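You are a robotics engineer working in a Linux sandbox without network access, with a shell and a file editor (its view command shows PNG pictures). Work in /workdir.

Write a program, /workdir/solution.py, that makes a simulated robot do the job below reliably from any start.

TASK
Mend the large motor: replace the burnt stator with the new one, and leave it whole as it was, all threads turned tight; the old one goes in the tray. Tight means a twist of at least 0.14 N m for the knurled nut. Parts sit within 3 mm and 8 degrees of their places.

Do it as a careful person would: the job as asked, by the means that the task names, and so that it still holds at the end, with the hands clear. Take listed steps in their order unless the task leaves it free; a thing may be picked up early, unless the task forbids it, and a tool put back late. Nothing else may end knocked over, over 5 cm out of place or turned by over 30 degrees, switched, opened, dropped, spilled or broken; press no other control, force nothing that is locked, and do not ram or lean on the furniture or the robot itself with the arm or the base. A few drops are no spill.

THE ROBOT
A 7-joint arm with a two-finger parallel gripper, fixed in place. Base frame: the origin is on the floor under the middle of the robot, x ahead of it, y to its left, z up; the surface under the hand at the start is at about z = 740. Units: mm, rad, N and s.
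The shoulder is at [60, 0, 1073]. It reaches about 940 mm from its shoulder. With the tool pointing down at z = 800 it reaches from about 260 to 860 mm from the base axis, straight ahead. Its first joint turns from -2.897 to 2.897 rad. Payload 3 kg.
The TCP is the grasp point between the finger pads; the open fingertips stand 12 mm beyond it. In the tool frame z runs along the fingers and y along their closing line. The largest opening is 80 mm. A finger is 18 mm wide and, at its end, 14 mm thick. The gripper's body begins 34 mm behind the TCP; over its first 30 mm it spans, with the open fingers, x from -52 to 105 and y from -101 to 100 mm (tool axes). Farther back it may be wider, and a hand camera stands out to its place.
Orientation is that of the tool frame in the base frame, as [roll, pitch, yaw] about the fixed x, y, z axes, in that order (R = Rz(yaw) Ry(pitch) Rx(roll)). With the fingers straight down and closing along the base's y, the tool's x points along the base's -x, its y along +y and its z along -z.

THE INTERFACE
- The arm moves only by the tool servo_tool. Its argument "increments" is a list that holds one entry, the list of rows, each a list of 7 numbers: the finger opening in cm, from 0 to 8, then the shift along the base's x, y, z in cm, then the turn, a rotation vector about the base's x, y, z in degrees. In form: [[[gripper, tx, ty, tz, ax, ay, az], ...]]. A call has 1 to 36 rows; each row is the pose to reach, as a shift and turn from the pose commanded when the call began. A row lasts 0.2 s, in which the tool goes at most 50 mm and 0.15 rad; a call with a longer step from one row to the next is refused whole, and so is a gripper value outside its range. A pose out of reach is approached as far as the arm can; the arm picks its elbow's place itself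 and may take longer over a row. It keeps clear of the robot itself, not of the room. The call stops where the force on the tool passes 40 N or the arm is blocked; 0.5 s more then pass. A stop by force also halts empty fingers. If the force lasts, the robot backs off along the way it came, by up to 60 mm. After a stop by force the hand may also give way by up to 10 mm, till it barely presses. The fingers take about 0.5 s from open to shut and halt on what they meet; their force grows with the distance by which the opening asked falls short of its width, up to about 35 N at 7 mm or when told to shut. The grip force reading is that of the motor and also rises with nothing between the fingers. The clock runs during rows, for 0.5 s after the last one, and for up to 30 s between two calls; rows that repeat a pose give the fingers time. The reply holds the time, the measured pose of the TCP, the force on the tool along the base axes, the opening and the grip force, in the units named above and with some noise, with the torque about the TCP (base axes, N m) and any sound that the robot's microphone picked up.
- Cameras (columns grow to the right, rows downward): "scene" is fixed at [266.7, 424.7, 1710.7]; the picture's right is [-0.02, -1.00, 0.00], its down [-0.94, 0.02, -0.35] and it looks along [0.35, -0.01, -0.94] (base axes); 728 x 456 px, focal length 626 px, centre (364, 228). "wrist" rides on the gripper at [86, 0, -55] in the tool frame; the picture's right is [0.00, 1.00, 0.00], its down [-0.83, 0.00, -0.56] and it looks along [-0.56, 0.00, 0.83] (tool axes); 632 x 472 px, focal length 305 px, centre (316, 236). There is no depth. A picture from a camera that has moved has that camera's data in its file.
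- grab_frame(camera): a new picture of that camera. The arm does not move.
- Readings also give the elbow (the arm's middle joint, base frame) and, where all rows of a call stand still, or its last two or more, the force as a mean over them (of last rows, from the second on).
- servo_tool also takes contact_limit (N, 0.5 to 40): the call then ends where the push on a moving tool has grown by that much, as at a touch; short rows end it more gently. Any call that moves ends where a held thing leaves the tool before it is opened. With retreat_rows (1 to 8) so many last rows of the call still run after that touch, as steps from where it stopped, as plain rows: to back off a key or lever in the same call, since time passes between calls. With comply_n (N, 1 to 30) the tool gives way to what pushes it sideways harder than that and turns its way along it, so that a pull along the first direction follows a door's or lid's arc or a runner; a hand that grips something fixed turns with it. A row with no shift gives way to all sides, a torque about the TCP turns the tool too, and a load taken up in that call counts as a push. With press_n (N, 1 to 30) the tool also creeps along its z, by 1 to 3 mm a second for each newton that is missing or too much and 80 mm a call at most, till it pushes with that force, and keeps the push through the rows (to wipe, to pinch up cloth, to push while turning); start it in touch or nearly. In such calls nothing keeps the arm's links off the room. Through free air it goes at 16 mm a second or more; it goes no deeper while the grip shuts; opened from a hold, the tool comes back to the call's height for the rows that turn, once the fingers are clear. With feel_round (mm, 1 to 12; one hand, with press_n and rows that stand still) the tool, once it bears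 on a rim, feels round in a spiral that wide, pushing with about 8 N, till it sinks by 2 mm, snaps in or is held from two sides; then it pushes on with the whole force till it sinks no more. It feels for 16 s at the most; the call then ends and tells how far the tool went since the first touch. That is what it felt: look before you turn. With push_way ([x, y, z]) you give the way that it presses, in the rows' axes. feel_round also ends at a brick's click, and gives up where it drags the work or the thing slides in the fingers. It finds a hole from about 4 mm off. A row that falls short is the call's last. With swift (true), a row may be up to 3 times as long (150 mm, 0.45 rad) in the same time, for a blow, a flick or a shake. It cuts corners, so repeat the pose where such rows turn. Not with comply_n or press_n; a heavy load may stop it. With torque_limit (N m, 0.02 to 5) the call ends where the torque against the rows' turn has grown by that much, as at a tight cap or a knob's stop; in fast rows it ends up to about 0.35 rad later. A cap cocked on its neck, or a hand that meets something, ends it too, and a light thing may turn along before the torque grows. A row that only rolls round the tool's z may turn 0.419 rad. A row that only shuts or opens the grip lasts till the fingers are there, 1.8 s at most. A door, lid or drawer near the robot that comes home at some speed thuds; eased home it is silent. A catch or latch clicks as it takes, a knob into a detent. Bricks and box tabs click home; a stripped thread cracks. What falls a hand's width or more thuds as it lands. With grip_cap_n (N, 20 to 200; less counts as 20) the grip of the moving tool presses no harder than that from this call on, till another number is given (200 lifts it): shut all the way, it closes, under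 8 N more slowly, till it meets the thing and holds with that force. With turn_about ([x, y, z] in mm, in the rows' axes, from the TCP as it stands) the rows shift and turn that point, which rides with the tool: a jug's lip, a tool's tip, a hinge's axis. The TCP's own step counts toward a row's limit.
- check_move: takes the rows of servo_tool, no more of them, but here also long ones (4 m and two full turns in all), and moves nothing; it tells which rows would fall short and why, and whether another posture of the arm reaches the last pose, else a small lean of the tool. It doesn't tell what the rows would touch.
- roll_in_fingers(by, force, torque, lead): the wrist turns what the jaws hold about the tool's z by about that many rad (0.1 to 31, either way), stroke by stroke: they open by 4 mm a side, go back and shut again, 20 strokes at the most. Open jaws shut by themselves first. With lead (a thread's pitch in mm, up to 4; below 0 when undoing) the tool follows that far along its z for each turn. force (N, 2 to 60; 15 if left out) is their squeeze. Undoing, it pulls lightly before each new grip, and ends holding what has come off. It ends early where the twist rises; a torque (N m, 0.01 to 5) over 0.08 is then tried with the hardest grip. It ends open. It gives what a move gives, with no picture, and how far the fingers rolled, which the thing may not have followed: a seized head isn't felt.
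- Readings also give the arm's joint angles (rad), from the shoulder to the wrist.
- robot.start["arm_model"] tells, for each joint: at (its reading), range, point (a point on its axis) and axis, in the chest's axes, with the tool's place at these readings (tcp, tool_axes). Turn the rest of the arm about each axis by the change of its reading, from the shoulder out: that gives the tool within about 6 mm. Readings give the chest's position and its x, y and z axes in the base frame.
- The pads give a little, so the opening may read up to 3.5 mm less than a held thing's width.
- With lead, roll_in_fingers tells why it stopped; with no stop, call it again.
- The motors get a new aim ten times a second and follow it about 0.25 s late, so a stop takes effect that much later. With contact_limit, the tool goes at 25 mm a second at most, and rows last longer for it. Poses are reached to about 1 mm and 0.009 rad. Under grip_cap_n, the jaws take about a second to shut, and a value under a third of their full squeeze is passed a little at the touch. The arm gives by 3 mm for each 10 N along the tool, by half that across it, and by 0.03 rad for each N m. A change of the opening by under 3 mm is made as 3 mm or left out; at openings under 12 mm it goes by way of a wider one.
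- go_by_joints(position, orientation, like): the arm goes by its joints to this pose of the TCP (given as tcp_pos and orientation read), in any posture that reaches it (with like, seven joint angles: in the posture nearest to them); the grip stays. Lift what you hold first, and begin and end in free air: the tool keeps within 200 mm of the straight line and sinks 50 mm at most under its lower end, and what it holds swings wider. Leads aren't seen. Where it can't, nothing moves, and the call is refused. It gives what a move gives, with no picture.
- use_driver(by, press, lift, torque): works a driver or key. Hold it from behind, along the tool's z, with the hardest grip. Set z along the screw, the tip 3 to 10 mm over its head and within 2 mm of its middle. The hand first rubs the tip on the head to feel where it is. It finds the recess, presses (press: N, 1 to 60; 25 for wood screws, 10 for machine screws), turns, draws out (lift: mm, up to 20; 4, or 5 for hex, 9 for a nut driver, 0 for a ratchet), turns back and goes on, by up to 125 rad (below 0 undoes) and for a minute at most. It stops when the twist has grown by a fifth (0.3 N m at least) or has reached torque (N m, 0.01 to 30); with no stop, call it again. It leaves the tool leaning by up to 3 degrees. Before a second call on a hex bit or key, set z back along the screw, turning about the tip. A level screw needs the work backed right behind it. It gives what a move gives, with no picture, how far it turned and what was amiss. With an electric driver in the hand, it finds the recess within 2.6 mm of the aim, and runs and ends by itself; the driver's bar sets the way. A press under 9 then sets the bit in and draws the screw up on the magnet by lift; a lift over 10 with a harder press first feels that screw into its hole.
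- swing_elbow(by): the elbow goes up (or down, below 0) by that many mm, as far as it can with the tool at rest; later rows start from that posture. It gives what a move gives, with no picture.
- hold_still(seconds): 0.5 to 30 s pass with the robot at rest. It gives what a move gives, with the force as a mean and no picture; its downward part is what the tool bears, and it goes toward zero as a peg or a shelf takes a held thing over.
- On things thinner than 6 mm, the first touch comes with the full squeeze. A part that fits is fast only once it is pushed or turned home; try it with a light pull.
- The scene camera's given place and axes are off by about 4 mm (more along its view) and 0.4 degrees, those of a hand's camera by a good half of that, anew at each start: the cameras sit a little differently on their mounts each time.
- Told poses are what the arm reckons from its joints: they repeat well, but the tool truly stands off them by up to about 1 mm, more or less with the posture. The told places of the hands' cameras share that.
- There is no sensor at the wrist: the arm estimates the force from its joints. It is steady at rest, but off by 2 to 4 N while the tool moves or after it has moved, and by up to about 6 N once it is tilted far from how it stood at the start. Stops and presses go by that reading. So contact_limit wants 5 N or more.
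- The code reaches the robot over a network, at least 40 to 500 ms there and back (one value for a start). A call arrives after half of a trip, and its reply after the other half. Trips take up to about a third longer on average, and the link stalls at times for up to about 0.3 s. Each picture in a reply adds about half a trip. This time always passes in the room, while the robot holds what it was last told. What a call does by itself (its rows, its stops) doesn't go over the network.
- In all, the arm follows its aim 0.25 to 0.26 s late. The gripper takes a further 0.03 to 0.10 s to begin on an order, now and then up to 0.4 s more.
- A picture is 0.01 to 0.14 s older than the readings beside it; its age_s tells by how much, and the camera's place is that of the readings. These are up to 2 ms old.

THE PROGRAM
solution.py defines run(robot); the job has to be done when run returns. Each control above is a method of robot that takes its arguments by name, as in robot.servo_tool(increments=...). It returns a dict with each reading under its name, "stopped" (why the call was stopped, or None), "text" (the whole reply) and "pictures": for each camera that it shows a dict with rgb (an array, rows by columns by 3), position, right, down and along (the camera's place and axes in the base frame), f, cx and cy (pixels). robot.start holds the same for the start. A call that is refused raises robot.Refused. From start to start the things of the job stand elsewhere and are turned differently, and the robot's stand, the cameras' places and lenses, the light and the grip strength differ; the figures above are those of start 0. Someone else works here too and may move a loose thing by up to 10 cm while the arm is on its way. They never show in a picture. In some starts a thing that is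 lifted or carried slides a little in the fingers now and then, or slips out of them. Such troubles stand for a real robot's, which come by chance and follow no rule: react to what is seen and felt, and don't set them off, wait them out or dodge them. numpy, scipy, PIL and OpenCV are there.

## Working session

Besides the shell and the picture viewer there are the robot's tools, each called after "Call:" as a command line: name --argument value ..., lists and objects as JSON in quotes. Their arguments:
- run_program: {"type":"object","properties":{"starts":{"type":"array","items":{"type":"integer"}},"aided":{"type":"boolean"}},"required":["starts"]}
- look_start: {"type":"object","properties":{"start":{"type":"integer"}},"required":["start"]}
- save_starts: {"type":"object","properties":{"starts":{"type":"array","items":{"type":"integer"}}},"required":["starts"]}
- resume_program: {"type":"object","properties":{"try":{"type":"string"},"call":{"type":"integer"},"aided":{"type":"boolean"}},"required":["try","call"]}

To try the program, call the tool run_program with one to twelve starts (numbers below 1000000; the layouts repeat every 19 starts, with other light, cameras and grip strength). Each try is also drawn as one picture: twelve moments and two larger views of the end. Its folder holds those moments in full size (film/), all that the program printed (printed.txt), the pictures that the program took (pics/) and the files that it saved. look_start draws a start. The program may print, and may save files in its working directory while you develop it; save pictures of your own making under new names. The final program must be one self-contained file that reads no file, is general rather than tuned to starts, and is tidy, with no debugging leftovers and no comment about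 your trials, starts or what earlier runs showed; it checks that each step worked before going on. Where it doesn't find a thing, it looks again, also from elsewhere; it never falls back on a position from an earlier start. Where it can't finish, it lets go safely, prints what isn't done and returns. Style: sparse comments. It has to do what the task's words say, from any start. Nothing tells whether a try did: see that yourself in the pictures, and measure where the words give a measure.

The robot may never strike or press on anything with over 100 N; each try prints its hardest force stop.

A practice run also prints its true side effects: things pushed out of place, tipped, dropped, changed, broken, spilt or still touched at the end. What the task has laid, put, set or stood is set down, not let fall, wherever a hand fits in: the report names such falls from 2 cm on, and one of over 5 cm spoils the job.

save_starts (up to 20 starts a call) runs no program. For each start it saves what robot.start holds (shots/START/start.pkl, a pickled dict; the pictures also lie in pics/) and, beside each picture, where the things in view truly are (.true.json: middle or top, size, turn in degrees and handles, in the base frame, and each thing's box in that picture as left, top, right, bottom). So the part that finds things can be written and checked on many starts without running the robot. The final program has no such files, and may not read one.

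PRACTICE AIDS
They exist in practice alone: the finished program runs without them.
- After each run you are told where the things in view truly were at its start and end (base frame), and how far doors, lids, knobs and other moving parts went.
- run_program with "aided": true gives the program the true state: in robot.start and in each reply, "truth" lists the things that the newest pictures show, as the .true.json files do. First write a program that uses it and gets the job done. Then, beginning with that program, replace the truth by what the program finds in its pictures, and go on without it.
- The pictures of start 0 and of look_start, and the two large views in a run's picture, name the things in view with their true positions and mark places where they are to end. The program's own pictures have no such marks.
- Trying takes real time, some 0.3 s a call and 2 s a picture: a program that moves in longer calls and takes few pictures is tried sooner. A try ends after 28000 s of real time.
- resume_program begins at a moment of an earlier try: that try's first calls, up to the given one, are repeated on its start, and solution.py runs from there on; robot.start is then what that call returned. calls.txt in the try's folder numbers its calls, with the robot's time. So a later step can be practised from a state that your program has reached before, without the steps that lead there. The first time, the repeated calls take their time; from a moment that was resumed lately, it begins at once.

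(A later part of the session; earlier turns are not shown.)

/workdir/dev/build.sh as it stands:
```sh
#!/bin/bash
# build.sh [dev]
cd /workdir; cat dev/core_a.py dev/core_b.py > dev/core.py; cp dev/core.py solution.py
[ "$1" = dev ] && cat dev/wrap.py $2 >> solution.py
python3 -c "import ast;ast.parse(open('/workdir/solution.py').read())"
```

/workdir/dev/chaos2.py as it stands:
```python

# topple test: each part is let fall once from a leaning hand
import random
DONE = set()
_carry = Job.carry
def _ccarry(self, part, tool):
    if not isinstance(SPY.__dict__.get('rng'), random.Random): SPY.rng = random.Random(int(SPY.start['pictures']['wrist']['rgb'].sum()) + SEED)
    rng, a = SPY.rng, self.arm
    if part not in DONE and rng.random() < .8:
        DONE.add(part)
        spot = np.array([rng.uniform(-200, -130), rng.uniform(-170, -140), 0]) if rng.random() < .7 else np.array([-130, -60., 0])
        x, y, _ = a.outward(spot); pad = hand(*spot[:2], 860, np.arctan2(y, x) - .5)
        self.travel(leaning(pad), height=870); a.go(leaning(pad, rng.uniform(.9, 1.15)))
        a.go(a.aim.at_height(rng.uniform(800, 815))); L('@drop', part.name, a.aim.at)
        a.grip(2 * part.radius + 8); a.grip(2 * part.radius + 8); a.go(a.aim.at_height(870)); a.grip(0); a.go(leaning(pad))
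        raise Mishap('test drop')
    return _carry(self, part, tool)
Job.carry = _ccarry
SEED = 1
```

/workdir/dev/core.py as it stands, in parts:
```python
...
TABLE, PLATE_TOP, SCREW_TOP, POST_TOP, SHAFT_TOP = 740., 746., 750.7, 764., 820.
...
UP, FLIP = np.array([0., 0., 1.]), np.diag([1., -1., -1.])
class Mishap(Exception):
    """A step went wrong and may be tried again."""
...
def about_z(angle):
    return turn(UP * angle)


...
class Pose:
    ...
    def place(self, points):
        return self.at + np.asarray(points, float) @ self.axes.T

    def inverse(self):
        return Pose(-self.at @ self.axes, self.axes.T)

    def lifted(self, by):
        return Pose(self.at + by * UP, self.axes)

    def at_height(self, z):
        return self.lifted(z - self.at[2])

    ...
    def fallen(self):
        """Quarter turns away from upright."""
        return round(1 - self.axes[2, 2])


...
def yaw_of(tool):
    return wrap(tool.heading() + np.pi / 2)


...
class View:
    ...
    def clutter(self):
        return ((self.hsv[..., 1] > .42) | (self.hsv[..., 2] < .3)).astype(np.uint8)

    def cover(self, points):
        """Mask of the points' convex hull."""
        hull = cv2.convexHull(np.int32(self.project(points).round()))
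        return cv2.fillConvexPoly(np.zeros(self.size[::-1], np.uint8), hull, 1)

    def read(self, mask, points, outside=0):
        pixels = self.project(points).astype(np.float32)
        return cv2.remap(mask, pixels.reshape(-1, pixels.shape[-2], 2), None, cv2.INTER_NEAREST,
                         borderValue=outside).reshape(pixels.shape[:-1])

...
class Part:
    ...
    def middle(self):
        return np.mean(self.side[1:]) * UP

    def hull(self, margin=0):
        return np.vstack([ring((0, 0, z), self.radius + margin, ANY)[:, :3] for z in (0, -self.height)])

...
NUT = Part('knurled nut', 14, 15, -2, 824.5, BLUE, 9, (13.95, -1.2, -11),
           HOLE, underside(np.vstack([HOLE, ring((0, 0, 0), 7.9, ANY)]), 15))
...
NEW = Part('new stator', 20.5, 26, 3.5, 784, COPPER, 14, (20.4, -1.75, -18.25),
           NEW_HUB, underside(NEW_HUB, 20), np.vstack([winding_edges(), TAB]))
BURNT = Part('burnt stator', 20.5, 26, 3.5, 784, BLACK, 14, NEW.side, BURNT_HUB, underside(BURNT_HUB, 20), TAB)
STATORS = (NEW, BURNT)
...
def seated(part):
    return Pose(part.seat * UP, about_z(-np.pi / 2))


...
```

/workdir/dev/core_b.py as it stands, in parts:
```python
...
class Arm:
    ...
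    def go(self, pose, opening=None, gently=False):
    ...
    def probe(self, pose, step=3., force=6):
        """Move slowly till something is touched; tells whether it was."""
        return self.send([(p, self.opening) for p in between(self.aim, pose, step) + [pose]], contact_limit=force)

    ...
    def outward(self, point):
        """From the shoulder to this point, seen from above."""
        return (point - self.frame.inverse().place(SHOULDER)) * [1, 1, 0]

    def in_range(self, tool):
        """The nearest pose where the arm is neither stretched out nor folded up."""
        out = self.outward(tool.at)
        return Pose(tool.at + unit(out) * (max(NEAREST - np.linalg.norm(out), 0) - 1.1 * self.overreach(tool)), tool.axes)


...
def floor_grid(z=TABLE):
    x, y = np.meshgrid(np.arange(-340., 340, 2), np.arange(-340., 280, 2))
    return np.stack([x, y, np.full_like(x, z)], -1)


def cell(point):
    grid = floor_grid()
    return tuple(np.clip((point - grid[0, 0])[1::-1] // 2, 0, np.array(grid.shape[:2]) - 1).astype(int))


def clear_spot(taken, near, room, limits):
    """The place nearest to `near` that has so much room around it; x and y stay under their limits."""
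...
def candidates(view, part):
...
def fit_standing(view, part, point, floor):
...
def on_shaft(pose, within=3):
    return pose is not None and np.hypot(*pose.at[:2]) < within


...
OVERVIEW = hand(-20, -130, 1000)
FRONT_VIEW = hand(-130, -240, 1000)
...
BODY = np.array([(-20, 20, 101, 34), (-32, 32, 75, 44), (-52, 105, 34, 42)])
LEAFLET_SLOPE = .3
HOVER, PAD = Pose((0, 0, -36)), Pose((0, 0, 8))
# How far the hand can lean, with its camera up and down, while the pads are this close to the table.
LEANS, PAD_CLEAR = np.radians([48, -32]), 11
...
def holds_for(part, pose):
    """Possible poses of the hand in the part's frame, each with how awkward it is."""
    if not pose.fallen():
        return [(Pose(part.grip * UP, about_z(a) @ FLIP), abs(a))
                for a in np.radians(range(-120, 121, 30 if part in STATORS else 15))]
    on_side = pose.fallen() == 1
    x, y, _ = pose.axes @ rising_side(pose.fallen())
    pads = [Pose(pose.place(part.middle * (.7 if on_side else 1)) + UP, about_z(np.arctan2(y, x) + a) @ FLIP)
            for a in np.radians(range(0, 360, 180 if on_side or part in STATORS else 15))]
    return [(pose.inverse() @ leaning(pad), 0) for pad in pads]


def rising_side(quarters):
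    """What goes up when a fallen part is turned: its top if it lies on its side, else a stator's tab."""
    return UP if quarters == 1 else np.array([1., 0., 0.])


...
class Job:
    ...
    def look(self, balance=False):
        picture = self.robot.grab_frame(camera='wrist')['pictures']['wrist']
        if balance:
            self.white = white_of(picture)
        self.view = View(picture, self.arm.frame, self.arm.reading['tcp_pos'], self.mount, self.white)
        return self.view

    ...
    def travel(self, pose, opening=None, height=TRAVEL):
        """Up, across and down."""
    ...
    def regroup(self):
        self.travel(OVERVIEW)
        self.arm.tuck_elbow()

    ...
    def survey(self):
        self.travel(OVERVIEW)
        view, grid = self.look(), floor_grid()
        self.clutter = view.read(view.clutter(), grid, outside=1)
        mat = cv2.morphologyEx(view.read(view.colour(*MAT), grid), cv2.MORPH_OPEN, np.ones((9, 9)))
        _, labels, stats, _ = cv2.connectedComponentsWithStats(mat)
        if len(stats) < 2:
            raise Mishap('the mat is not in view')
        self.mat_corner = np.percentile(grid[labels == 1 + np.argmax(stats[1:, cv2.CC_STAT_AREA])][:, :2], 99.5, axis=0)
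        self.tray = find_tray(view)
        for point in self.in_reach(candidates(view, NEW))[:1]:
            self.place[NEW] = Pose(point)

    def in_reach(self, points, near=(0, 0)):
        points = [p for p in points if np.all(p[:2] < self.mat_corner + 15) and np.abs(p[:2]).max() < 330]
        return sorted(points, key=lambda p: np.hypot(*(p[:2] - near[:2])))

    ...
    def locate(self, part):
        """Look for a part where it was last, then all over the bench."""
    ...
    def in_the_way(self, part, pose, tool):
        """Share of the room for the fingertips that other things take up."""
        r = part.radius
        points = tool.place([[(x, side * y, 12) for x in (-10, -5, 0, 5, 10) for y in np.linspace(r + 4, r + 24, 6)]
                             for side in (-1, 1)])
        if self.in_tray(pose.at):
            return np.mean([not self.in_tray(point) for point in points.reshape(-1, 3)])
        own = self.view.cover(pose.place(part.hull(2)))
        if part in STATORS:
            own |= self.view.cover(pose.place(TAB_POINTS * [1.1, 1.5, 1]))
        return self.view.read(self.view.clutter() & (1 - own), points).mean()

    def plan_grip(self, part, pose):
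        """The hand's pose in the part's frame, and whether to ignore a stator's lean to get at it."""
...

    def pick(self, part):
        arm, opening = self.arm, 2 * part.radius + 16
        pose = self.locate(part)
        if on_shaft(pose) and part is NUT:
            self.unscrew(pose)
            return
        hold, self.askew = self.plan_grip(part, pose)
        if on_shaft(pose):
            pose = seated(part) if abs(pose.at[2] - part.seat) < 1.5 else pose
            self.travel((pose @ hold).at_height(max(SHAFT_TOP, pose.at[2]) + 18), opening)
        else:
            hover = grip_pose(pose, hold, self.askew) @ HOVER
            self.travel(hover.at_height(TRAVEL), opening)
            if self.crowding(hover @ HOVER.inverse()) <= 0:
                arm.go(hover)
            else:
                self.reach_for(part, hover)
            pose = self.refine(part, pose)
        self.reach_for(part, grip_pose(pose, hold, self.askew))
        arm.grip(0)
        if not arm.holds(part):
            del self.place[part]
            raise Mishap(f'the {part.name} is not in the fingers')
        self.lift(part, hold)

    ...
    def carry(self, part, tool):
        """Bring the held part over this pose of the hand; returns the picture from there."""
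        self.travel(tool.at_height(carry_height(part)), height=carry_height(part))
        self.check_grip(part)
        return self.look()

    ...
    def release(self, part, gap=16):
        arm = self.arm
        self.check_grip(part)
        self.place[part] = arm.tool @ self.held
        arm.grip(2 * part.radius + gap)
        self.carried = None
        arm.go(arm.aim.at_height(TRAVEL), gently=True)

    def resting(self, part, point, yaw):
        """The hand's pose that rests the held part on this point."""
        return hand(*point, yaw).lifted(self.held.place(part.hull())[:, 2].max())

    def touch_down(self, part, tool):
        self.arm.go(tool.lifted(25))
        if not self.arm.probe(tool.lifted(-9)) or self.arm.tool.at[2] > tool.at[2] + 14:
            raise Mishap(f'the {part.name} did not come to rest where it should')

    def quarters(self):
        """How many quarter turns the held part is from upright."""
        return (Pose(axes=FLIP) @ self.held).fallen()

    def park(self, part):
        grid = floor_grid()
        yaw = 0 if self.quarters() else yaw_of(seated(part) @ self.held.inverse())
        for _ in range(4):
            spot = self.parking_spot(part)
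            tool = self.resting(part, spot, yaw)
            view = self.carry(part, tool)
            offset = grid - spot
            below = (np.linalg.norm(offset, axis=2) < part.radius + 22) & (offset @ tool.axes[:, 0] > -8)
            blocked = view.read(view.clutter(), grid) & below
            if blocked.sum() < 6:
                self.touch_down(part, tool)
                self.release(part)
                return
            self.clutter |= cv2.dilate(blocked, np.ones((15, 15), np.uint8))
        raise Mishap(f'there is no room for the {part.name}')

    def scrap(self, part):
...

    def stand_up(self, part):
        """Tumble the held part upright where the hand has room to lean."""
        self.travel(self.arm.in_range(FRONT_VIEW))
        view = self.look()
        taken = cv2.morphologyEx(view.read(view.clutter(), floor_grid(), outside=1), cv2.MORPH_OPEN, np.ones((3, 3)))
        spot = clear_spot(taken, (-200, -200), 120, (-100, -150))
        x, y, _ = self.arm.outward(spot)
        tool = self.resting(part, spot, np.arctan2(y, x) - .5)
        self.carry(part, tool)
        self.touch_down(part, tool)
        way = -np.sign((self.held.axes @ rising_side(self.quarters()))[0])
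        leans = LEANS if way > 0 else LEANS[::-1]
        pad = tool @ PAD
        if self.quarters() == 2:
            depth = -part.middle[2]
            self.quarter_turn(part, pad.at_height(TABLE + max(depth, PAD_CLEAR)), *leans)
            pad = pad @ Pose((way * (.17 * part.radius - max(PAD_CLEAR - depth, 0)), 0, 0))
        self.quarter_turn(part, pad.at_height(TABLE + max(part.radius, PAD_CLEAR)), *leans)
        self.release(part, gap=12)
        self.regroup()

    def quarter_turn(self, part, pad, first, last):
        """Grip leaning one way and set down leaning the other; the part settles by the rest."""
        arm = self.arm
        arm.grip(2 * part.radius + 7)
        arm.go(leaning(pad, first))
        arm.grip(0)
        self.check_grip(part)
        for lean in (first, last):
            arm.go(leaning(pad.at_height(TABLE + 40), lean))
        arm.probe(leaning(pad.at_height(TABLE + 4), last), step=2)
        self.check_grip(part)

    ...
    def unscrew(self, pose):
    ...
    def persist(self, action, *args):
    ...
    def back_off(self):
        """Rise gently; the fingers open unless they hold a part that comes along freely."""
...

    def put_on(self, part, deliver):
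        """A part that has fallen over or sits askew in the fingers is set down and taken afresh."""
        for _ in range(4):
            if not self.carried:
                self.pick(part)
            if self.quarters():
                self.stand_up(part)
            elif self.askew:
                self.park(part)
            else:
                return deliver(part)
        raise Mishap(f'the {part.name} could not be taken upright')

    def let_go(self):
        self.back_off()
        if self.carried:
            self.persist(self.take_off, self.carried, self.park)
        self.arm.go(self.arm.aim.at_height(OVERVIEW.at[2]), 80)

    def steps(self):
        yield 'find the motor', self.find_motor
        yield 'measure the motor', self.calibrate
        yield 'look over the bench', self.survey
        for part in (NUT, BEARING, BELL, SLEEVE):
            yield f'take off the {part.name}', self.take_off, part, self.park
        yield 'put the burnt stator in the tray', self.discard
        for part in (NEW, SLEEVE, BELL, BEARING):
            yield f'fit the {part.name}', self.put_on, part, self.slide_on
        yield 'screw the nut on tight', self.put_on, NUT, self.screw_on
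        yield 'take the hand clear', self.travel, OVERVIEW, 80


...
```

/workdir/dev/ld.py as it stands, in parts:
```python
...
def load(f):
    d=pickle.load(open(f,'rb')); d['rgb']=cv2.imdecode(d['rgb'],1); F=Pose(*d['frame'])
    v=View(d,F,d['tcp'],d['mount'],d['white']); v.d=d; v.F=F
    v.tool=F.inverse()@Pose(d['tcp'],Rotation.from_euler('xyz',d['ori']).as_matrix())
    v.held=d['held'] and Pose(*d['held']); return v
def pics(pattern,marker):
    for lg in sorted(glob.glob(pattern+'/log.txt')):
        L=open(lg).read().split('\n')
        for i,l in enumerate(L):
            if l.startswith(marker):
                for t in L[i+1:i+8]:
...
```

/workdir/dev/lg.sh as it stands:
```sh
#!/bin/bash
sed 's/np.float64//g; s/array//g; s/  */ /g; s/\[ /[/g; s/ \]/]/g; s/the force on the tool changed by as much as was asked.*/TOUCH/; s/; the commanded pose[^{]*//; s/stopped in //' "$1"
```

Call:
run_program --starts '[7,16,11,4]' --aided true

```text
start 7: the program ran to its end; ended at 872 s after 449 calls; force stops 0; side effects: none; picture: runs/025_start7/film.png
truly, at the start (base frame, mm): new stator middle [693.0, -9.0, 752.0], turned -45.0 degrees; motor bell middle [572.0, -163.0, 783.0], turned -90.0 degrees; ball bearing middle [572.0, -163.0, 804.0], turned -90.0 degrees; knurled nut middle [572.0, -163.0, 817.0], turned -90.0 degrees; burnt stator middle [565.0, -163.0, 771.0], turned -90.0 degrees; scrap top [616.0, -286.0, 744.0], turned -109.0 degrees; yellow plug middle [516.0, 72.0, 745.0], turned -90.0 degrees; yellow plug middle [516.0, 112.0, 745.0], turned -90.0 degrees; charging lead middle [619.0, 72.0, 743.0]; yellow plug middle [516.0, 152.0, 745.0], turned -90.0 degrees; charging lead middle [619.0, 112.0, 743.0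]; charging lead middle [619.0, 152.0, 743.0]; yellow plug middle [722.0, 72.0, 745.0], turned -90.0 degrees; yellow plug middle [722.0, 112.0, 745.0], turned -90.0 degrees; yellow plug middle [722.0, 152.0, 745.0], turned -90.0 degrees
truly, at the end (base frame, mm): new stator middle [565.0, -163.0, 771.0], turned -90.0 degrees; spacer sleeve middle [572.0, -162.0, 790.0], turned -134.0 degrees; motor bell middle [572.0, -163.0, 783.0], turned -86.0 degrees; ball bearing middle [572.0, -163.0, 804.0], turned -29.0 degrees; knurled nut middle [572.0, -163.0, 817.0], turned -40.0 degrees; burnt stator middle [613.0, -284.0, 756.0], turned -120.0 degrees; scrap top [616.0, -286.0, 744.0], turned -109.0 degrees; tray middle [616.0, -286.0, 752.0], turned -109.0 degrees; yellow plug middle [516.0, 72.0, 745.0], turned -90.0 degrees; yellow plug middle [516.0, 112.0, 745.0], turned -90.0 degrees; charging lead middle [619.0, 72.0, 743.0]; yellow plug middle [516.0, 152.0, 745.0], turned -90.0 degrees; charging lead middle [619.0, 112.0, 743.0]; charging lead middle [619.0, 152.0, 743.0]; yellow plug middle [722.0, 72.0, 745.0], turned -90.0 degrees; motor leaflet middle [863.0, -131.0, 873.0], turned -91.0 degrees
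Trying again: test drop.
Trying again: test drop.
Trying again: test drop.
Trying again: test drop.
Trying again: test drop.
Trying again: the knurled nut is no longer there.
The motor is mended.
clock 871.9

start 16: the program ran to its end; ended at 425 s after 238 calls; force stops 0; side effects: mr bell is still touched; picture: runs/025_start16/film.png
truly, at the start (base frame, mm): new stator middle [548.0, 484.0, 752.0], turned 31.0 degrees; motor bell middle [484.0, 395.0, 783.0], turned -45.0 degrees; knurled nut middle [484.0, 395.0, 817.0], turned -45.0 degrees; burnt stator middle [479.0, 390.0, 771.0], turned -45.0 degrees; scrap top [587.0, 330.0, 744.0], turned -15.0 degrees
truly, at the end (base frame, mm): new stator middle [548.0, 484.0, 752.0], turned 31.0 degrees; spacer sleeve middle [484.0, 395.0, 790.0], turned -45.0 degrees; motor bell middle [336.0, 300.0, 845.0], turned -34.0 degrees; ball bearing middle [350.0, 372.0, 744.0], turned 38.0 degrees; burnt stator middle [479.0, 390.0, 771.0], turned -45.0 degrees; scrap top [587.0, 330.0, 744.0], turned -15.0 degrees; yellow plug middle [279.0, 522.0, 745.0], turned -45.0 degrees; tray middle [587.0, 330.0, 752.0], turned -15.0 degrees; yellow plug middle [250.0, 550.0, 745.0], turned -45.0 degrees; charging lead middle [351.0, 595.0, 743.0]; yellow plug middle [222.0, 578.0, 745.0], turned -45.0 degrees; charging lead middle [323.0, 623.0, 743.0]; charging lead middle [295.0, 651.0, 743.0]; yellow plug middle [424.0, 668.0, 745.0], turned -45.0 degrees; yellow plug middle [396.0, 696.0, 745.0], turned -45.0 degrees; yellow plug middle [368.0, 724.0, 745.0], turned -45.0 degrees
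Trying again: test drop.
Trying again: test drop.
Trying again: test drop.
Trying again: the motor bell did not come to rest where it should.
Trying again: the motor bell did not come to rest where it should.
Trying again: the motor bell did not come to rest where it should.
Trying again: the motor bell did not come to rest where it should.
Trying again: the motor bell did not come to rest where it should.
Trying again: the motor bell did not come to rest where it should.
Trying again: the motor bell did not come to rest where it should.
Trying again: the motor bell did not come to rest where it should.
Stopped, as a step kept going wrong. Not done: take off the motor bell; take off the spacer sleeve; put the burnt stator in the tray; fit the new stator; fit the spacer sleeve; fit the motor bell; fit the ball bearing; screw the nut on tight; take the hand clear
Trying again: the motor bell did not come to rest where it should.
Trying again: the motor bell did not come to rest where it should.
Trying again: the motor bell did not come to rest where it should.
Trying again: the motor bell did not come to rest where it should.
Trying again: the motor bell did not come to rest where it should.
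Trying again: the motor bell did not come to rest where it should.
Trying again: the motor bell did not come to rest where it should.
Trying again: the motor bell did not come to rest where it should.
Trying again: the motor bell did not come to rest where it should.
clock 424.6

start 11: the program ran to its end; ended at 738 s after 381 calls; force stops 0; side effects: none; picture: runs/025_start11/film.png
truly, at the start (base frame, mm): new stator middle [522.0, 406.0, 752.0], turned -17.0 degrees; motor bell middle [661.0, 431.0, 783.0], turned -45.0 degrees; ball bearing middle [661.0, 431.0, 804.0], turned -45.0 degrees; knurled nut middle [661.0, 431.0, 817.0], turned -45.0 degrees; burnt stator middle [656.0, 425.0, 771.0], turned -45.0 degrees; scrap top [775.0, 367.0, 744.0], turned -19.0 degrees
truly, at the end (base frame, mm): new stator middle [656.0, 426.0, 771.0], turned -45.0 degrees; spacer sleeve middle [661.0, 431.0, 790.0], turned -45.0 degrees; motor bell middle [661.0, 431.0, 783.0], turned -20.0 degrees; ball bearing middle [661.0, 431.0, 804.0], turned -101.0 degrees; knurled nut middle [661.0, 431.0, 817.0], turned -26.0 degrees; burnt stator middle [762.0, 362.0, 756.0], turned -75.0 degrees; scrap top [775.0, 367.0, 744.0], turned -19.0 degrees; tray middle [775.0, 367.0, 752.0], turned -19.0 degrees; yellow plug middle [455.0, 557.0, 745.0], turned -45.0 degrees; yellow plug middle [427.0, 585.0, 745.0], turned -45.0 degrees; charging lead middle [528.0, 630.0, 743.0]; yellow plug middle [399.0, 614.0, 745.0], turned -45.0 degrees; charging lead middle [500.0, 658.0, 743.0]; charging lead middle [472.0, 687.0, 743.0]; yellow plug middle [601.0, 703.0, 745.0], turned -45.0 degrees
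Trying again: test drop.
Trying again: test drop.
Trying again: test drop.
Trying again: test drop.
The motor is mended.
clock 737.4

start 4: the program ran to its end; ended at 855 s after 455 calls; force stops 0; side effects: none; picture: runs/025_start4/film.png
truly, at the start (base frame, mm): new stator middle [201.0, 750.0, 752.0], turned 16.0 degrees; motor bell middle [213.0, 572.0, 783.0], turned 0.0 degrees; ball bearing middle [213.0, 572.0, 804.0], turned 0.0 degrees; knurled nut middle [213.0, 572.0, 817.0], turned 0.0 degrees; burnt stator middle [213.0, 565.0, 771.0], turned 0.0 degrees; scrap top [322.0, 469.0, 744.0], turned 15.0 degrees; tray middle [322.0, 469.0, 752.0], turned 15.0 degrees
truly, at the end (base frame, mm): new stator middle [213.0, 565.0, 771.0], turned 0.0 degrees; spacer sleeve middle [213.0, 572.0, 790.0], turned 67.0 degrees; motor bell middle [213.0, 572.0, 783.0], turned 48.0 degrees; ball bearing middle [213.0, 572.0, 804.0], turned 0.0 degrees; knurled nut middle [213.0, 572.0, 817.0], turned 112.0 degrees; burnt stator middle [313.0, 463.0, 761.0], turned -180.0 degrees; scrap top [322.0, 469.0, 744.0], turned 15.0 degrees; tray middle [322.0, 469.0, 752.0], turned 15.0 degrees; yellow plug middle [-22.0, 516.0, 745.0], turned 0.0 degrees; yellow plug middle [-62.0, 516.0, 745.0], turned 0.0 degrees; charging lead middle [-22.0, 619.0, 743.0]; yellow plug middle [-102.0, 516.0, 745.0], turned 0.0 degrees; charging lead middle [-62.0, 619.0, 743.0]; charging lead middle [-102.0, 619.0, 743.0]; yellow plug middle [-22.0, 722.0, 745.0], turned 0.0 degrees
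Trying again: test drop.
Trying again: test drop.
Trying again: the motor bell did not come to rest where it should.
Trying again: test drop.
Trying again: test drop.
Trying again: test drop.
Trying again: the arm stopped on its way (stopped in row 8: the held thing left the tool; the commanded pose is now the measured one).
The motor is mended.
clock 854.5
```

```bash
cd /workdir; cat > dev/ch.sh <<'EOF'
#!/bin/bash
for d in "$@"; do echo "== $d maxelb $(grep -o 'elb [-0-9]*' $d/log.txt | sort -k2 -n | tail -1)"; dev/lg.sh $d/log.txt | grep "@drop\|^ found\|^ now\|>> stand_up\|>> search\|^!! \(take\|pick\|park\|stand\|scrap\|slide\|screw\)" | sed 's/true c//; s/[()]//g' | awk '/^ found/ && !hot && $0 ~ / 0 +\[/ {next} {print; hot=($0 ~ /drop|!!|now|search|None/)}' | cut -c1-120 | uniq | head -${N:-60}; done
EOF
chmod +x dev/ch.sh; dev/ch.sh runs/025_start{7,11,4}; N=14 dev/ch.sh runs/025_start16;  dev/lg.sh runs/025_start16/log.txt | awk '/@drop motor/{f=1} f' | grep -v "^ fit\|after" | cut -c1-170 | head -32
```

```text
== runs/025_start7 maxelb elb 63
@drop knurled nut [-194.42 -142.77 805.84]
!! park test drop
 found [-120.15, -177.22, 739.92], 'hd -3.5 tilt 0.0' 2  [-120.5 -176.7 747.] yaw 119 tilt 180
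@drop ball bearing [-135.96 -56.13 800.16]
!! park test drop
 found [-122.21, -68.87, 749.], 'hd -90.0 tilt 0.0' 0  [-122.2 -68.7 744.] yaw 58 tilt 0
@drop motor bell [-198.99 -147.58 809.12]
!! park test drop
 found [-234.83, -133.29, 739.88], 'hd 0.6 tilt 0.0' 2  [-234.4 -133.4 757.] yaw 66 tilt 180
@drop spacer sleeve [-204.49 -138.38 813.27]
!! park test drop
 found [-199.24, -141.9 , 748.3], 'hd -151.1 tilt 90.0' 1  [-0.1 0. 790.] yaw 0 tilt 0
 found None None  [-153.8 121.4 752.] yaw 45 tilt 10
>> search new stator 
 found None None  [-153.8 121.4 752.] yaw 45 tilt 10
 found [-160.66, 128.31, 763.41], 'hd -45.4 tilt 10.1' 0  [-153.8 121.4 752.] yaw 45 tilt 10
@drop new stator [-135.96 -56.13 807.25]
!! slide_on test drop
 found [-92.16, -65.43, 763.38], 'hd -23.8 tilt 9.8' 0  [-153.8 121.4 752.] yaw 45 tilt 10
 found [28.4 , -127.49, 748.31], 'hd 58.0 tilt 90.0' 1  [-0.1 0. 790.] yaw 0 tilt 0
>> stand_up spacer sleeve
 now  [-0.1 0. 790.] yaw 0 tilt 0
 found [-211.42, -176.26, 752.], 'hd -90.0 tilt 0.0' 0  [-0.1 0. 790.] yaw 0 tilt 0
 found [-91.16, -116.1 , 739.87], 'hd 5.1 tilt 0.0' 2  [-92.3 -112.8 757.] yaw 65 tilt 180
>> stand_up motor bell
 now  [-162.5 -170.6 767.] yaw 78 tilt 100
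 now  [-168.5 -168.6 761.] yaw 4 tilt 10
 now  [-163.5 -170.6 757.] yaw 4 tilt 0
 found [-163.65, -171.03, 774.], 'hd -90.0 tilt 0.0' 0  [-163.5 -170.6 757.] yaw 4 tilt 0
 found [-19.01, -99.39, 740.], 'hd 4.0 tilt 0.0' 2  [-19.3 -99.9 747.] yaw 122 tilt 180
>> stand_up knurled nut
 now  [-165.5 -168.6 755.] yaw -137 tilt 100
 now  [-164.5 -168.6 749.] yaw -42 tilt 10
 now  [-162.5 -169.6 747.] yaw -42 tilt 0
 found [-162.81, -169.46, 755.], 'hd -90.0 tilt 0.0' 0  [-162.5 -169.6 747.] yaw -42 tilt 0
!! pick the knurled nut is no longer there
 found [-171.41, -98.44, 755.], 'hd -90.0 tilt 0.0' 0  [-171.3 -98.6 747.] yaw -37 tilt 0
== runs/025_start11 maxelb elb 29
@drop knurled nut [-135.93 -56.87 814.29]
!! park test drop
 found [-105.78, -19.8 , 753.99], 'hd 96.1 tilt 90.0' 1  [-105.7 -27.4 754.] yaw 180 tilt 90
@drop new stator [-159.36 -142.13 810.4]
!! slide_on test drop
 found [-118.78, -161.94, 763.38], 'hd -26.5 tilt 10.0' 0  [-109.9 -165.9 752.] yaw 64 tilt 10
@drop motor bell [-151.13 -158.59 805.4]
!! slide_on test drop
 found [-180.42, -145.18, 739.81], 'hd 1.5 tilt 0.0' 2  [-179.9 -145.4 757.] yaw 66 tilt 180
>> stand_up motor bell
 now  [-200.4 -199.9 767.] yaw 82 tilt 100
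 now  [-204. -199.2 761.] yaw 21 tilt 9
 now  [-203.3 -199.9 757.] yaw 24 tilt 0
 found [-203.29, -200.31, 774.], 'hd -90.0 tilt 0.0' 0  [-203.3 -199.9 757.] yaw 24 tilt 0
@drop ball bearing [-191.73 -141.33 804.35]
!! slide_on test drop
 found [-153.41, -168.56, 749.], 'hd -90.0 tilt 0.0' 0  [-153.8 -168.8 744.] yaw -57 tilt 0
 found [-13.06, -95.15, 753.93], 'hd 90.1 tilt 90.0' 1  [-13.1 -103. 754.] yaw 180 tilt 90
>> stand_up knurled nut
 now  [-200.4 -199.9 749.] yaw -39 tilt 10
 now  [-199. -201.3 747.] yaw -38 tilt 0
 found [-198.58, -200.97, 755.], 'hd -90.0 tilt 0.0' 0  [-199. -201.3 747.] yaw -38 tilt 0
== runs/025_start4 maxelb elb 60
@drop knurled nut [-193.96 -145.14 814.58]
!! park test drop
 found [-101.62, -185.81, 739.93], 'hd -13.1 tilt 0.0' 2  [-102. -185.8 747.] yaw 21 tilt 180
@drop motor bell [-139.19 -143.85 806.82]
!! park test drop
 found [-156.88, -132.41, 764.76], 'hd 147.7 tilt 90.0' 1  [-142. -140.8 765.] yaw 58 tilt 90
!! park the motor bell did not come to rest where it should
 found [-91.66, -99.46, 764.81], 'hd 91.6 tilt 90.0' 1  [-91. -116.8 765.] yaw 0 tilt 90
@drop spacer sleeve [-176.58 -137.83 806.33]
!! park test drop
 found [-155.86, -147.19, 752.], 'hd -90.0 tilt 0.0' 0  [-156. -146.9 746.] yaw 56 tilt 0
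@drop burnt stator [-149.68 -147.58 814.56]
!! scrap test drop
 found [-145.08, -200.41, 760.4], 'hd -127.2 tilt 90.0' 1  [-138.9 -212.8 757.] yaw -128 tilt 90
 found None None  [-12.2 178.2 752.] yaw 16 tilt 10
>> search new stator 
 found None None  [-12.2 178.2 752.] yaw 16 tilt 10
 found [-13.58, 187.44, 763.34], 'hd -74.0 tilt 9.7' 0  [-12.2 178.2 752.] yaw 16 tilt 10
@drop new stator [-136. -56.37 808.36]
!! park test drop
 found [-142.32, -52.06, 760.4], 'hd -119.7 tilt 90.0' 1  [-131. -57.8 768.] yaw 59 tilt 90
>> stand_up new stator
 now  [-197.9 -207.9 752.] yaw 55 tilt 11
 now  [-197.9 -207.9 752.] yaw 55 tilt 10
 found [-205.23, -202.74, 763.34], 'hd -34.6 tilt 9.9' 0  [-197.9 -207.9 752.] yaw 55 tilt 10
 found None None  [-92. -116.8 765.] yaw -1 tilt 90
>> search motor bell 
 found [-92.14, -100.15, 764.68], 'hd 88.9 tilt 90.0' 1  [-92. -116.8 765.] yaw -1 tilt 90
>> stand_up motor bell
!! stand_up the arm stopped on its way row 8: the held thing left the tool
 found [-142.16, -251.98, 774.], 'hd -90.0 tilt 0.0' 0  [-141.9 -251.8 757.] yaw 48 tilt 0
 found [-19.8 , -99.78, 739.94], 'hd 4.9 tilt 0.0' 2  [-20. -99.8 747.] yaw 19 tilt 180
>> stand_up knurled nut
 now  [-196.9 -200.9 755.] yaw 71 tilt 100
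 now  [-198.9 -199.9 749.] yaw 55 tilt 10
 now  [-199.9 -199.9 747.] yaw 54 tilt 0
 found [-199.92, -200.23, 755.], 'hd -90.0 tilt 0.0' 0  [-199.9 -199.9 747.] yaw 54 tilt 0
== runs/025_start16 maxelb elb 33
@drop knurled nut [-143.39 -141.52 808.87]
!! park test drop
 found [-65.84, -159.98, 739.91], 'hd -11.4 tilt 0.0' 2  [-66.2 -160.4 747.] yaw 130 tilt 180
@drop ball bearing [-188.14 -148.1 803.39]
!! park test drop
 found [-159.09, -157.54, 749.], 'hd -90.0 tilt 0.0' 0  [-158.8 -158.3 744.] yaw 83 tilt 0
@drop motor bell [-136.48 -58.04 805.51]
!! park test drop
 found None None  [-183.6 -43. 757.] yaw 71 tilt 180
>> search motor bell 
 found [-183.99, -41.98, 739.85], 'hd 0.3 tilt 0.0' 2  [-183.6 -43. 757.] yaw 71 tilt 180
!! park the motor bell did not come to rest where it should
@drop motor bell [-136.48 -58.04 805.51]
132 244.5 servo [-136.2 -58.2 805.6] yaw 73.1 tilt 57.9 F [1.1 -2.1 1.4] Tz 0.16 w 57.8 elb -101 
133 245.7 servo [-136.2 -58.3 805.5] yaw 73.1 tilt 57.9 F [1.1 -2.1 1.4] Tz 0.16 w 57.8 elb -101 
134 246.8 servo [-136.1 -58.1 870.3] yaw 73.1 tilt 57.9 F [1.5 -2.6 -0.6] Tz 0.08 w 57.8 elb -95 
135 248.4 servo [-136.1 -58.1 870.1] yaw 73.1 tilt 57.9 F [1.6 -2.8 -0.6] Tz 0.08 w 0.0 elb -95 
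136 250.8 servo [-129.9 -59.9 868.1] yaw 73.2 tilt 0.4 F [-1.4 -1.8 -1.4] Tz 0.13 w 0.0 elb 0 
!! park test drop
>> back_off
137 252.0 servo [-129.9 -59.9 868.1] yaw 73.2 tilt 0.4 F [-1.3 -1.8 -1.4] Tz 0.13 w 9.9 elb 0 
138 253.0 servo {'conta': 20} [-129.7 -59.8 869.5] yaw 73.2 tilt 0.4 F [-1.8 -1.5 -1.3] Tz 0.14 w 9.9 elb 0 
>> pick motor bell
>> locate motor bell
>> inspect motor bell 
139 254.4 servo [-109.6 -75.2 849.2] yaw 51.5 tilt 0.2 F [-0.8 -3. -1.4] Tz 0.02 w 9.9 elb -1 
140 pic v017 wrist
 found None None true c [-183.6 -43. 757.] yaw 71 tilt 180
>> search motor bell 
141 258.8 servo [-19.6 -130.5 1000.3] yaw -0.1 tilt 0.2 F [-2.2 -2.8 -0.3] Tz 0.0 w 9.9 elb -51 
142 260.7 go_by {'posit': [379.1, 317.2, 1000.3], 'orien': [-3.138, 0.002, -2.358], 'like': [(1.0824121593850997), -0.218, -0.3, 2.489, 0.0, 0.852, -0.093]} [-19.4 -130.5
143 261.6 servo [-20.7 -129.5 999.9] yaw 0.0 tilt 0.3 F [-3.4 -4.2 -1.8] Tz 0.02 w 9.9 elb -7 
144 pic v018 wrist
>> inspect motor bell 
145 264.0 servo [-163.5 -58.6 848.9] yaw 51.4 tilt 0.0 F [-0.6 -1.9 -2.8] Tz 0.0 w 9.9 elb -75 
146 pic v019 wrist
 found (([-183.99, -41.98, 739.85]), 'hd 0.3 tilt 0.0') 2 true c [-183.6 -43. 757.] yaw 71 tilt 180
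>> plan_grip motor bell (([-183.99, -41.98, 739.85]), 'hd 0.3 tilt 0.0')
 plan roughly False tool yaw 60 crowd 0
147 266.3 servo [-183.9 -41.9 849.5] yaw 60.0 tilt 0.0 F [-0.9 -2.3 0.2] Tz -0.05 w 66.6 elb -83 
148 267.5 servo [-183.7 -42.1 801.5] yaw 60.0 tilt 0.0 F [0.6 -2. -0.6] Tz 0.02 w 66.6 elb -89 
149 pic v020 wrist
150 270.1 servo {'conta': 6} [-183.8 -42.6 766.4] yaw 60.0 tilt 0.1 F [-2. -0.8 -0.5] Tz 0.12 w 66.6 elb -95 
151 271.5 servo [-183.6 -42.6 766.4] yaw 60.0 tilt 0.1 F [-1.1 -1.3 -0.5] Tz 0.14 w 49.0 elb -95 
```

```bash
cd /workdir; dev/lg.sh runs/025_start16/log.txt | awk '/^151 /{f=1} f' | grep -v "^ fit\|after" | cut -c1-200 | head -16; echo; dev/lg.sh runs/025_start4/log.txt | grep -B7 "!! park the motor bell did" | cut -c1-200;  dev/lg.sh runs/025_start4/log.txt | grep -B16 -A3 "!! stand_up" | cut -c1-200; dev/lg.sh runs/025_start7/log.txt | grep -A3 "inspect new" | head -12 | cut -c1-160
```

```text
151 271.5 servo [-183.6 -42.6 766.4] yaw 60.0 tilt 0.1 F [-1.1 -1.3 -0.5] Tz 0.14 w 49.0 elb -95 
152 273.2 servo [-183.4 -43.2 869.6] yaw 60.0 tilt 0.0 F [-1.8 -4. -3.5] Tz -0.08 w 49.0 elb -75 
>> park motor bell
153 276.1 servo [-38.5 -172. 869.3] yaw -0.3 tilt 0.3 F [-2.6 -2.1 -3.2] Tz 0.12 w 49.0 elb -24 
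154 pic v021 wrist
155 277.8 servo [-38. -172. 791.7] yaw -0.3 tilt 0.3 F [-2.5 -0.6 -1.8] Tz 0.02 w 49.0 elb -48 
156 279.4 servo {'conta': 6} [-37.9 -172. 783.] yaw -0.1 tilt 0.4 F [-0.1 -3.6 0.7] Tz 0.06 w 48.5 elb -48 row 5: TOUCH
!! park the motor bell did not come to rest where it should
>> back_off
157 283.8 servo {'conta': 15} [-38.3 -171.8 869.6] yaw -0.2 tilt 0.4 F [-1.1 -1.8 -5.4] Tz -0.01 w 48.5 elb -24 
>> park motor bell
158 284.8 servo [-38.3 -172.1 870.5] yaw -0.2 tilt 0.4 F [-0.4 -2.2 -3.8] Tz -0.03 w 48.5 elb -24 
159 pic v022 wrist
160 286.5 servo [-38.4 -172.3 791.8] yaw -0.2 tilt 0.3 F [-1.6 -2.7 -1.4] Tz 0.14 w 48.5 elb -46 
161 288.1 servo {'conta': 6} [-38.7 -171.9 783.4] yaw -0.2 tilt 0.4 F [0.9 -0.6 0.2] Tz 0.15 w 48.5 elb -47 row 5: TOUCH
!! park the motor bell did not come to rest where it should

126 247.1 servo [-146.7 -138.5 774.] yaw 58.2 tilt 0.4 F [-0.8 -1.2 1.6] Tz -0.09 w 49.2 elb -131 
127 248.8 servo [-146.4 -138.7 869.8] yaw 58.2 tilt 0.2 F [1.9 -1.1 -1.4] Tz -0.05 w 49.2 elb -146 
>> park motor bell
128 251.5 servo [-91.6 -111.9 869.9] yaw -0.2 tilt 0.2 F [0.3 0.4 -2.1] Tz -0.17 w 49.2 elb -130 
129 pic v017 wrist
130 253.2 servo [-92.2 -112.1 799.2] yaw -0.0 tilt 0.2 F [-0.2 -1.2 -0.5] Tz 0.12 w 49.2 elb -120 
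131 254.8 servo {'conta': 6} [-91.7 -109.7 798.3] yaw -0.2 tilt 0.2 F [1.2 -1.3 15.5] Tz -0.21 w 22.0 elb -120 row 5: TOUCH
!! park the motor bell did not come to rest where it should
318 pic v058 wrist
 fit motor bell [-92.17 -109.89 774.] hd -90.0 tilt 0.0 moved [-0. -1.9 -0.] agree 0.43 shows 0.29 true c [-92. -116.8 765.] yaw -1 tilt 90
 found (([-92.14, -100.15, 764.68]), 'hd 88.9 tilt 90.0') 1 true c [-92. -116.8 765.] yaw -1 tilt 90
>> plan_grip motor bell (([-92.14, -100.15, 764.68]), 'hd 88.9 tilt 90.0')
 plan roughly False tool yaw -1 crowd 0
319 576.0 servo [-92. -113.1 850.3] yaw -0.8 tilt 0.1 F [0.4 -2.3 -0.9] Tz -0.26 w 66.0 elb -140 
320 577.3 servo [-91.7 -112.9 810.3] yaw -0.8 tilt 0.0 F [1. -0.2 0.4] Tz -0.18 w 66.0 elb -143 
321 pic v059 wrist
 fit motor bell [-91.69 -99.9 764.68] hd 89.0 tilt 90.0 moved [0.5 0.3 -0.] agree 0.81 shows 0.21 true c [-92. -116.8 765.] yaw -1 tilt 90
322 580.0 servo {'conta': 6} [-91.9 -112.3 773.7] yaw -0.8 tilt 0.1 F [-0.1 -0.1 1.1] Tz -0.09 w 66.0 elb -140 
323 581.5 servo [-92. -112.4 773.7] yaw -0.8 tilt 0.0 F [-0.5 -0.6 1.3] Tz -0.05 w 48.6 elb -140 
324 583.1 servo [-91.9 -112.2 870.4] yaw -0.8 tilt 0.1 F [-0.1 0.1 -1.2] Tz -0.21 w 48.6 elb -142 
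>> stand_up motor bell
325 585.6 servo [-129.3 -240.3 999.6] yaw 0.0 tilt 0.2 F [2.1 0.4 -0.3] Tz -0.13 w 48.6 elb -144 
326 pic v060 wrist
327 587.9 servo [-181. -215. 904.7] yaw 50.2 tilt 0.3 F [2. -0.5 1.8] Tz -0.13 w 0.0 elb -137 row 8: the held thing left the tool{'heard': 'thud'}
!! stand_up the arm stopped on its way (row 8: the held thing left the tool
>> back_off
328 589.2 servo [-180.8 -215.1 904.5] yaw 50.2 tilt 0.2 F [1.6 -0.6 0.6] Tz -0.18 w 10.0 elb -137 
329 590.2 servo {'conta': 20} [-180.8 -215.1 904.5] yaw 50.2 tilt 0.2 F [1.5 -0.5 0.6] Tz -0.17 w 10.0 elb -137 
>> inspect new stator 
200 374.0 servo [0.7 -57.7 874.5] yaw -0.0 tilt 0.2 F [2.7 -0.9 -1.] Tz -0.1 w 49.1 elb -85 
201 pic v028 wrist
 fit new stator [1.01 -36.82 769.38] hd -11.0 tilt 9.9 moved [0.4 0.9 -0.] agree 0.21 shows 0.17 true c [-153.8 121.4 752.] yaw 45 tilt 10
--
>> inspect new stator 
206 382.5 servo [-222.8 -92. 874.6] yaw -0.1 tilt 0.2 F [2.7 0.4 -1.4] Tz -0.13 w 49.1 elb -175 
207 pic v030 wrist
 fit new stator [-232.94 -71.64 763.4] hd 164.6 tilt 9.7 moved [0.2 0.3 -0.] agree 0.15 shows 0.29 true c [-153.8 121.4 752.] yaw 45 tilt 10
--
>> inspect new stator 
208 386.9 servo [-260.4 -91. 874.5] yaw -0.1 tilt 0.2 F [4.4 -2. 1.] Tz -0.12 w 49.1 elb -181 
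```

```bash
cd /workdir; python3 - <<'EOF'
def sub(s,old,new,count=1):
    assert s.count(old)>=1,old
    return s.replace(old,new,count)
def between(s,start,end,new):
    i=s.index(start); j=s.index(end,i); return s[:i]+new+s[j:]
b=open('dev/core_b.py').read()
b=between(b,"    on_side = pose.fallen() == 1\n","\n\ndef rising_side",'''    on_side = pose.fallen() == 1
    above = max(3.5, FINGERTIP + 2.5 - (part.radius if on_side else -part.middle[2]))
    at = pose.place(part.middle * (.7 if on_side else 1)) + above * UP
    x, y, _ = pose.axes @ rising_side(pose.fallen())
    return [(pose.inverse() @ Pose(at, about_z(np.arctan2(y, x) + a) @ FLIP), 0)
            for a in np.radians(range(0, 360, 180 if on_side or part in STATORS else 15))]
''')
b=sub(b,"LEAFLET_SLOPE = .3\n","FINGERTIP, LEAFLET_SLOPE = 12, .3\n")
b=sub(b,"[(x, side * y, 12) for","[(x, side * y, FINGERTIP) for")
b=sub(b,'''        for point in self.in_reach(candidates(view, NEW))[:1]:
            self.place[NEW] = Pose(point)
''','''        points = [p for p in self.in_reach(candidates(view, NEW)) if np.hypot(*p[:2]) > 50]
        if points:
            self.place[NEW] = Pose(max(points, key=lambda p: fit_standing(view, NEW, p, TABLE)[1]))
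''')
b=between(b,"    def pick(self","        if on_shaft(pose):\n            pose = seated",'''    def pick(self, part):
        """Take a part; one that has fallen over is stood up first, unless it is scrap."""
        for _ in range(4):
            pose = self.locate(part)
            if on_shaft(pose) and part is NUT:
                return self.unscrew(pose)
            hold, self.askew = self.plan_grip(part, pose)
            if not pose.fallen() or part is BURNT:
                return self.grasp(part, pose, hold)
            spot = self.turning_spot(part, pose)
            self.grasp(part, pose, hold)
            self.stand_up(part, pose.fallen(), spot)
        raise Mishap(f'the {part.name} could not be stood up')

    def grasp(self, part, pose, hold):
        arm, opening = self.arm, 2 * part.radius + 16
''')
b=between(b,"    def touch_down(","    def park(",'''    def touch_down(self, part, tool):
        """The part may have slid down in the fingers, as far as their tips."""
        slack = min(FINGERTIP - self.held.place(part.hull())[:, 2].min(), 26) + 4
        self.arm.go(tool.lifted(slack + 6))
        if not self.arm.probe(tool.lifted(-9)) or self.arm.tool.at[2] > tool.at[2] + slack:
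            self.clutter[cell(tool.at)] = 1
            raise Mishap(f'the {part.name} did not come to rest where it should')

''')
b=sub(b,"        yaw = 0 if self.quarters() else yaw_of(seated(part) @ self.held.inverse())\n","        home = seated(part) @ self.held.inverse()\n        yaw = yaw_of(home) if home.axes[2, 2] < -.5 else 0\n")
b=between(b,"    def stand_up(","    def quarter_turn",'''    def turning_spot(self, part, pose):
        """A place where the hand has room to lean."""
        self.travel(self.arm.in_range(FRONT_VIEW))
        view = self.look()
        others = view.clutter() & (1 - view.cover(pose.place(part.hull(16))))
        taken = cv2.morphologyEx(view.read(others, floor_grid(), outside=1), cv2.MORPH_OPEN, np.ones((3, 3)))
        return clear_spot(taken, (-200, -200), 120, (-100, -150))

    def stand_up(self, part, quarters, spot):
        x, y, _ = self.arm.outward(spot)
        tool = self.resting(part, spot, np.arctan2(y, x) - .5)
        self.carry(part, tool)
        self.touch_down(part, tool)
        way = -np.sign((self.held.axes @ rising_side(quarters))[0])
        leans = LEANS if way > 0 else LEANS[::-1]
        if quarters == 2:
            depth = -part.middle[2]
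            self.quarter_turn(part, tool.at_height(TABLE + max(depth, PAD_CLEAR)), *leans)
            tool = tool @ Pose((way * (.17 * part.radius - max(PAD_CLEAR - depth, 0)), 0, 0))
        self.quarter_turn(part, tool.at_height(TABLE + max(part.radius, PAD_CLEAR)), *leans)
        self.release(part, gap=12)
        self.regroup()

''')
b=between(b,"    def put_on(","    def let_go",'''    def put_on(self, part, deliver):
        """A part that may sit askew in the fingers is set down and taken afresh."""
        if not self.carried:
            self.pick(part)
        if self.askew:
            self.park(part)
            self.pick(part)
        deliver(part)

''')
b=between(b,"    def let_go(","    def steps(",'''    def let_go(self):
        arm = self.arm
        self.back_off()
        with suppress(GiveUp):
            if self.carried:
                self.persist(self.take_off, self.carried, self.park)
        if self.carried:
            arm.probe(arm.aim.at_height(TABLE))
            self.release(self.carried)
        arm.go(arm.aim.at_height(OVERVIEW.at[2]), 80)

''')
open('dev/core_b.py','w').write(b)
EOF
cat > dev/t10.py <<'EOF'
from ld import *
for f,l in list(pics('runs/01[78]_*','>> survey'))+list(pics('runs/025_*','>> survey')):
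    v=load(f); T=[t for t in v.d['truth'] if t['name']=='new stator']
    c=v.F.inverse().place(T[0]['centre']) if T else None
    P=[p for p in candidates(v,NEW) if np.hypot(*p[:2])>50 and np.all(p[:2]<[235,212]) and np.abs(p[:2]).max()<330]
    print(f[5:17],[(bool(c is not None and np.hypot(*(p-c)[:2])<20),round(float(fit_standing(v,NEW,p,TABLE)[1]),2)) for p in P])
EOF
dev/build.sh dev dev/chaos2.py; python3 dev/t10.py
```

```text
017_start1/v [(False, 0.24), (False, 0.25), (False, 0.0), (True, 0.94), (False, 0.0), (False, 0.0), (False, 0.0)]
017_start2/v [(True, 0.96), (False, 0.24), (False, 0.26), (False, 0.27), (False, 0.0), (False, 0.0), (False, 0.0)]
017_start3/v [(True, 0.95), (False, 0.0), (False, 0.25), (False, 0.0), (False, 0.0)]
017_start4/v [(False, 0.0), (False, 0.27), (False, 0.0), (False, 0.0), (False, 0.0), (False, 0.0), (True, 0.67)]
017_start5/v [(False, 0.0), (False, 0.25), (False, 0.0), (False, 0.0), (False, 0.0), (True, 0.77)]
017_start7/v [(False, 0.0), (False, 0.27), (False, 0.24), (True, 0.78), (False, 0.0), (False, 0.0), (False, 0.0)]
017_start8/v [(True, 0.99), (False, 0.0), (False, 0.26), (False, 0.0), (False, 0.0), (False, 0.0), (False, 0.0)]
017_start9/v [(False, 0.0), (False, 0.25), (False, 0.25), (True, 0.79), (False, 0.0), (False, 0.0), (False, 0.0)]
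018_start10/ [(False, 0.0), (False, 0.26), (False, 0.0), (True, 0.76), (False, 0.0), (False, 0.0), (False, 0.0)]
018_start11/ [(True, 0.96), (False, 0.0), (False, 0.25), (False, 0.26), (False, 0.0)]
018_start12/ [(True, 0.96), (False, 0.26), (False, 0.22), (False, 0.0), (False, 0.0), (False, 0.0), (False, 0.0)]
018_start13/ [(True, 0.97), (False, 0.0), (False, 0.26), (False, 0.0), (False, 0.0), (False, 0.0)]
018_start14/ [(False, 0.0), (False, 0.25), (False, 0.0), (True, 0.87), (False, 0.0), (False, 0.0), (False, 0.0)]
018_start15/ [(False, 0.29), (False, 0.25), (False, 0.0), (True, 0.8), (False, 0.0), (False, 0.0), (False, 0.0)]
018_start16/ [(False, 0.26), (False, 0.23), (False, 0.24), (True, 0.8), (False, 0.0)]
018_start17/ [(False, 0.0), (False, 0.26), (False, 0.24), (False, 0.0), (False, 0.0), (False, 0.0), (True, 0.67)]
018_start18/ [(False, 0.21), (False, 0.24), (False, 0.0), (True, 0.81), (False, 0.0), (False, 0.0), (False, 0.0)]
018_start4/v [(False, 0.25), (False, 0.28), (False, 0.26), (False, 0.0), (False, 0.0), (False, 0.0), (True, 0.7)]
018_start6/v [(False, 0.23), (False, 0.28), (False, 0.0), (True, 0.94), (False, 0.0), (False, 0.0), (False, 0.0)]
018_start9/v [(False, 0.27), (False, 0.26), (False, 0.0), (True, 0.8), (False, 0.0), (False, 0.0), (False, 0.0)]
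025_start11/ [(True, 0.96), (False, 0.0), (False, 0.23), (False, 0.0), (False, 0.0)]
025_start16/ [(False, 0.27), (False, 0.25), (False, 0.0), (True, 0.79), (False, 0.0)]
025_start4/v [(False, 0.0), (False, 0.27), (False, 0.0), (False, 0.0), (False, 0.0), (False, 0.0), (True, 0.69)]
025_start7/v [(False, 0.27), (False, 0.23), (False, 0.0), (True, 0.75), (False, 0.0), (False, 0.0), (False, 0.0)]
```

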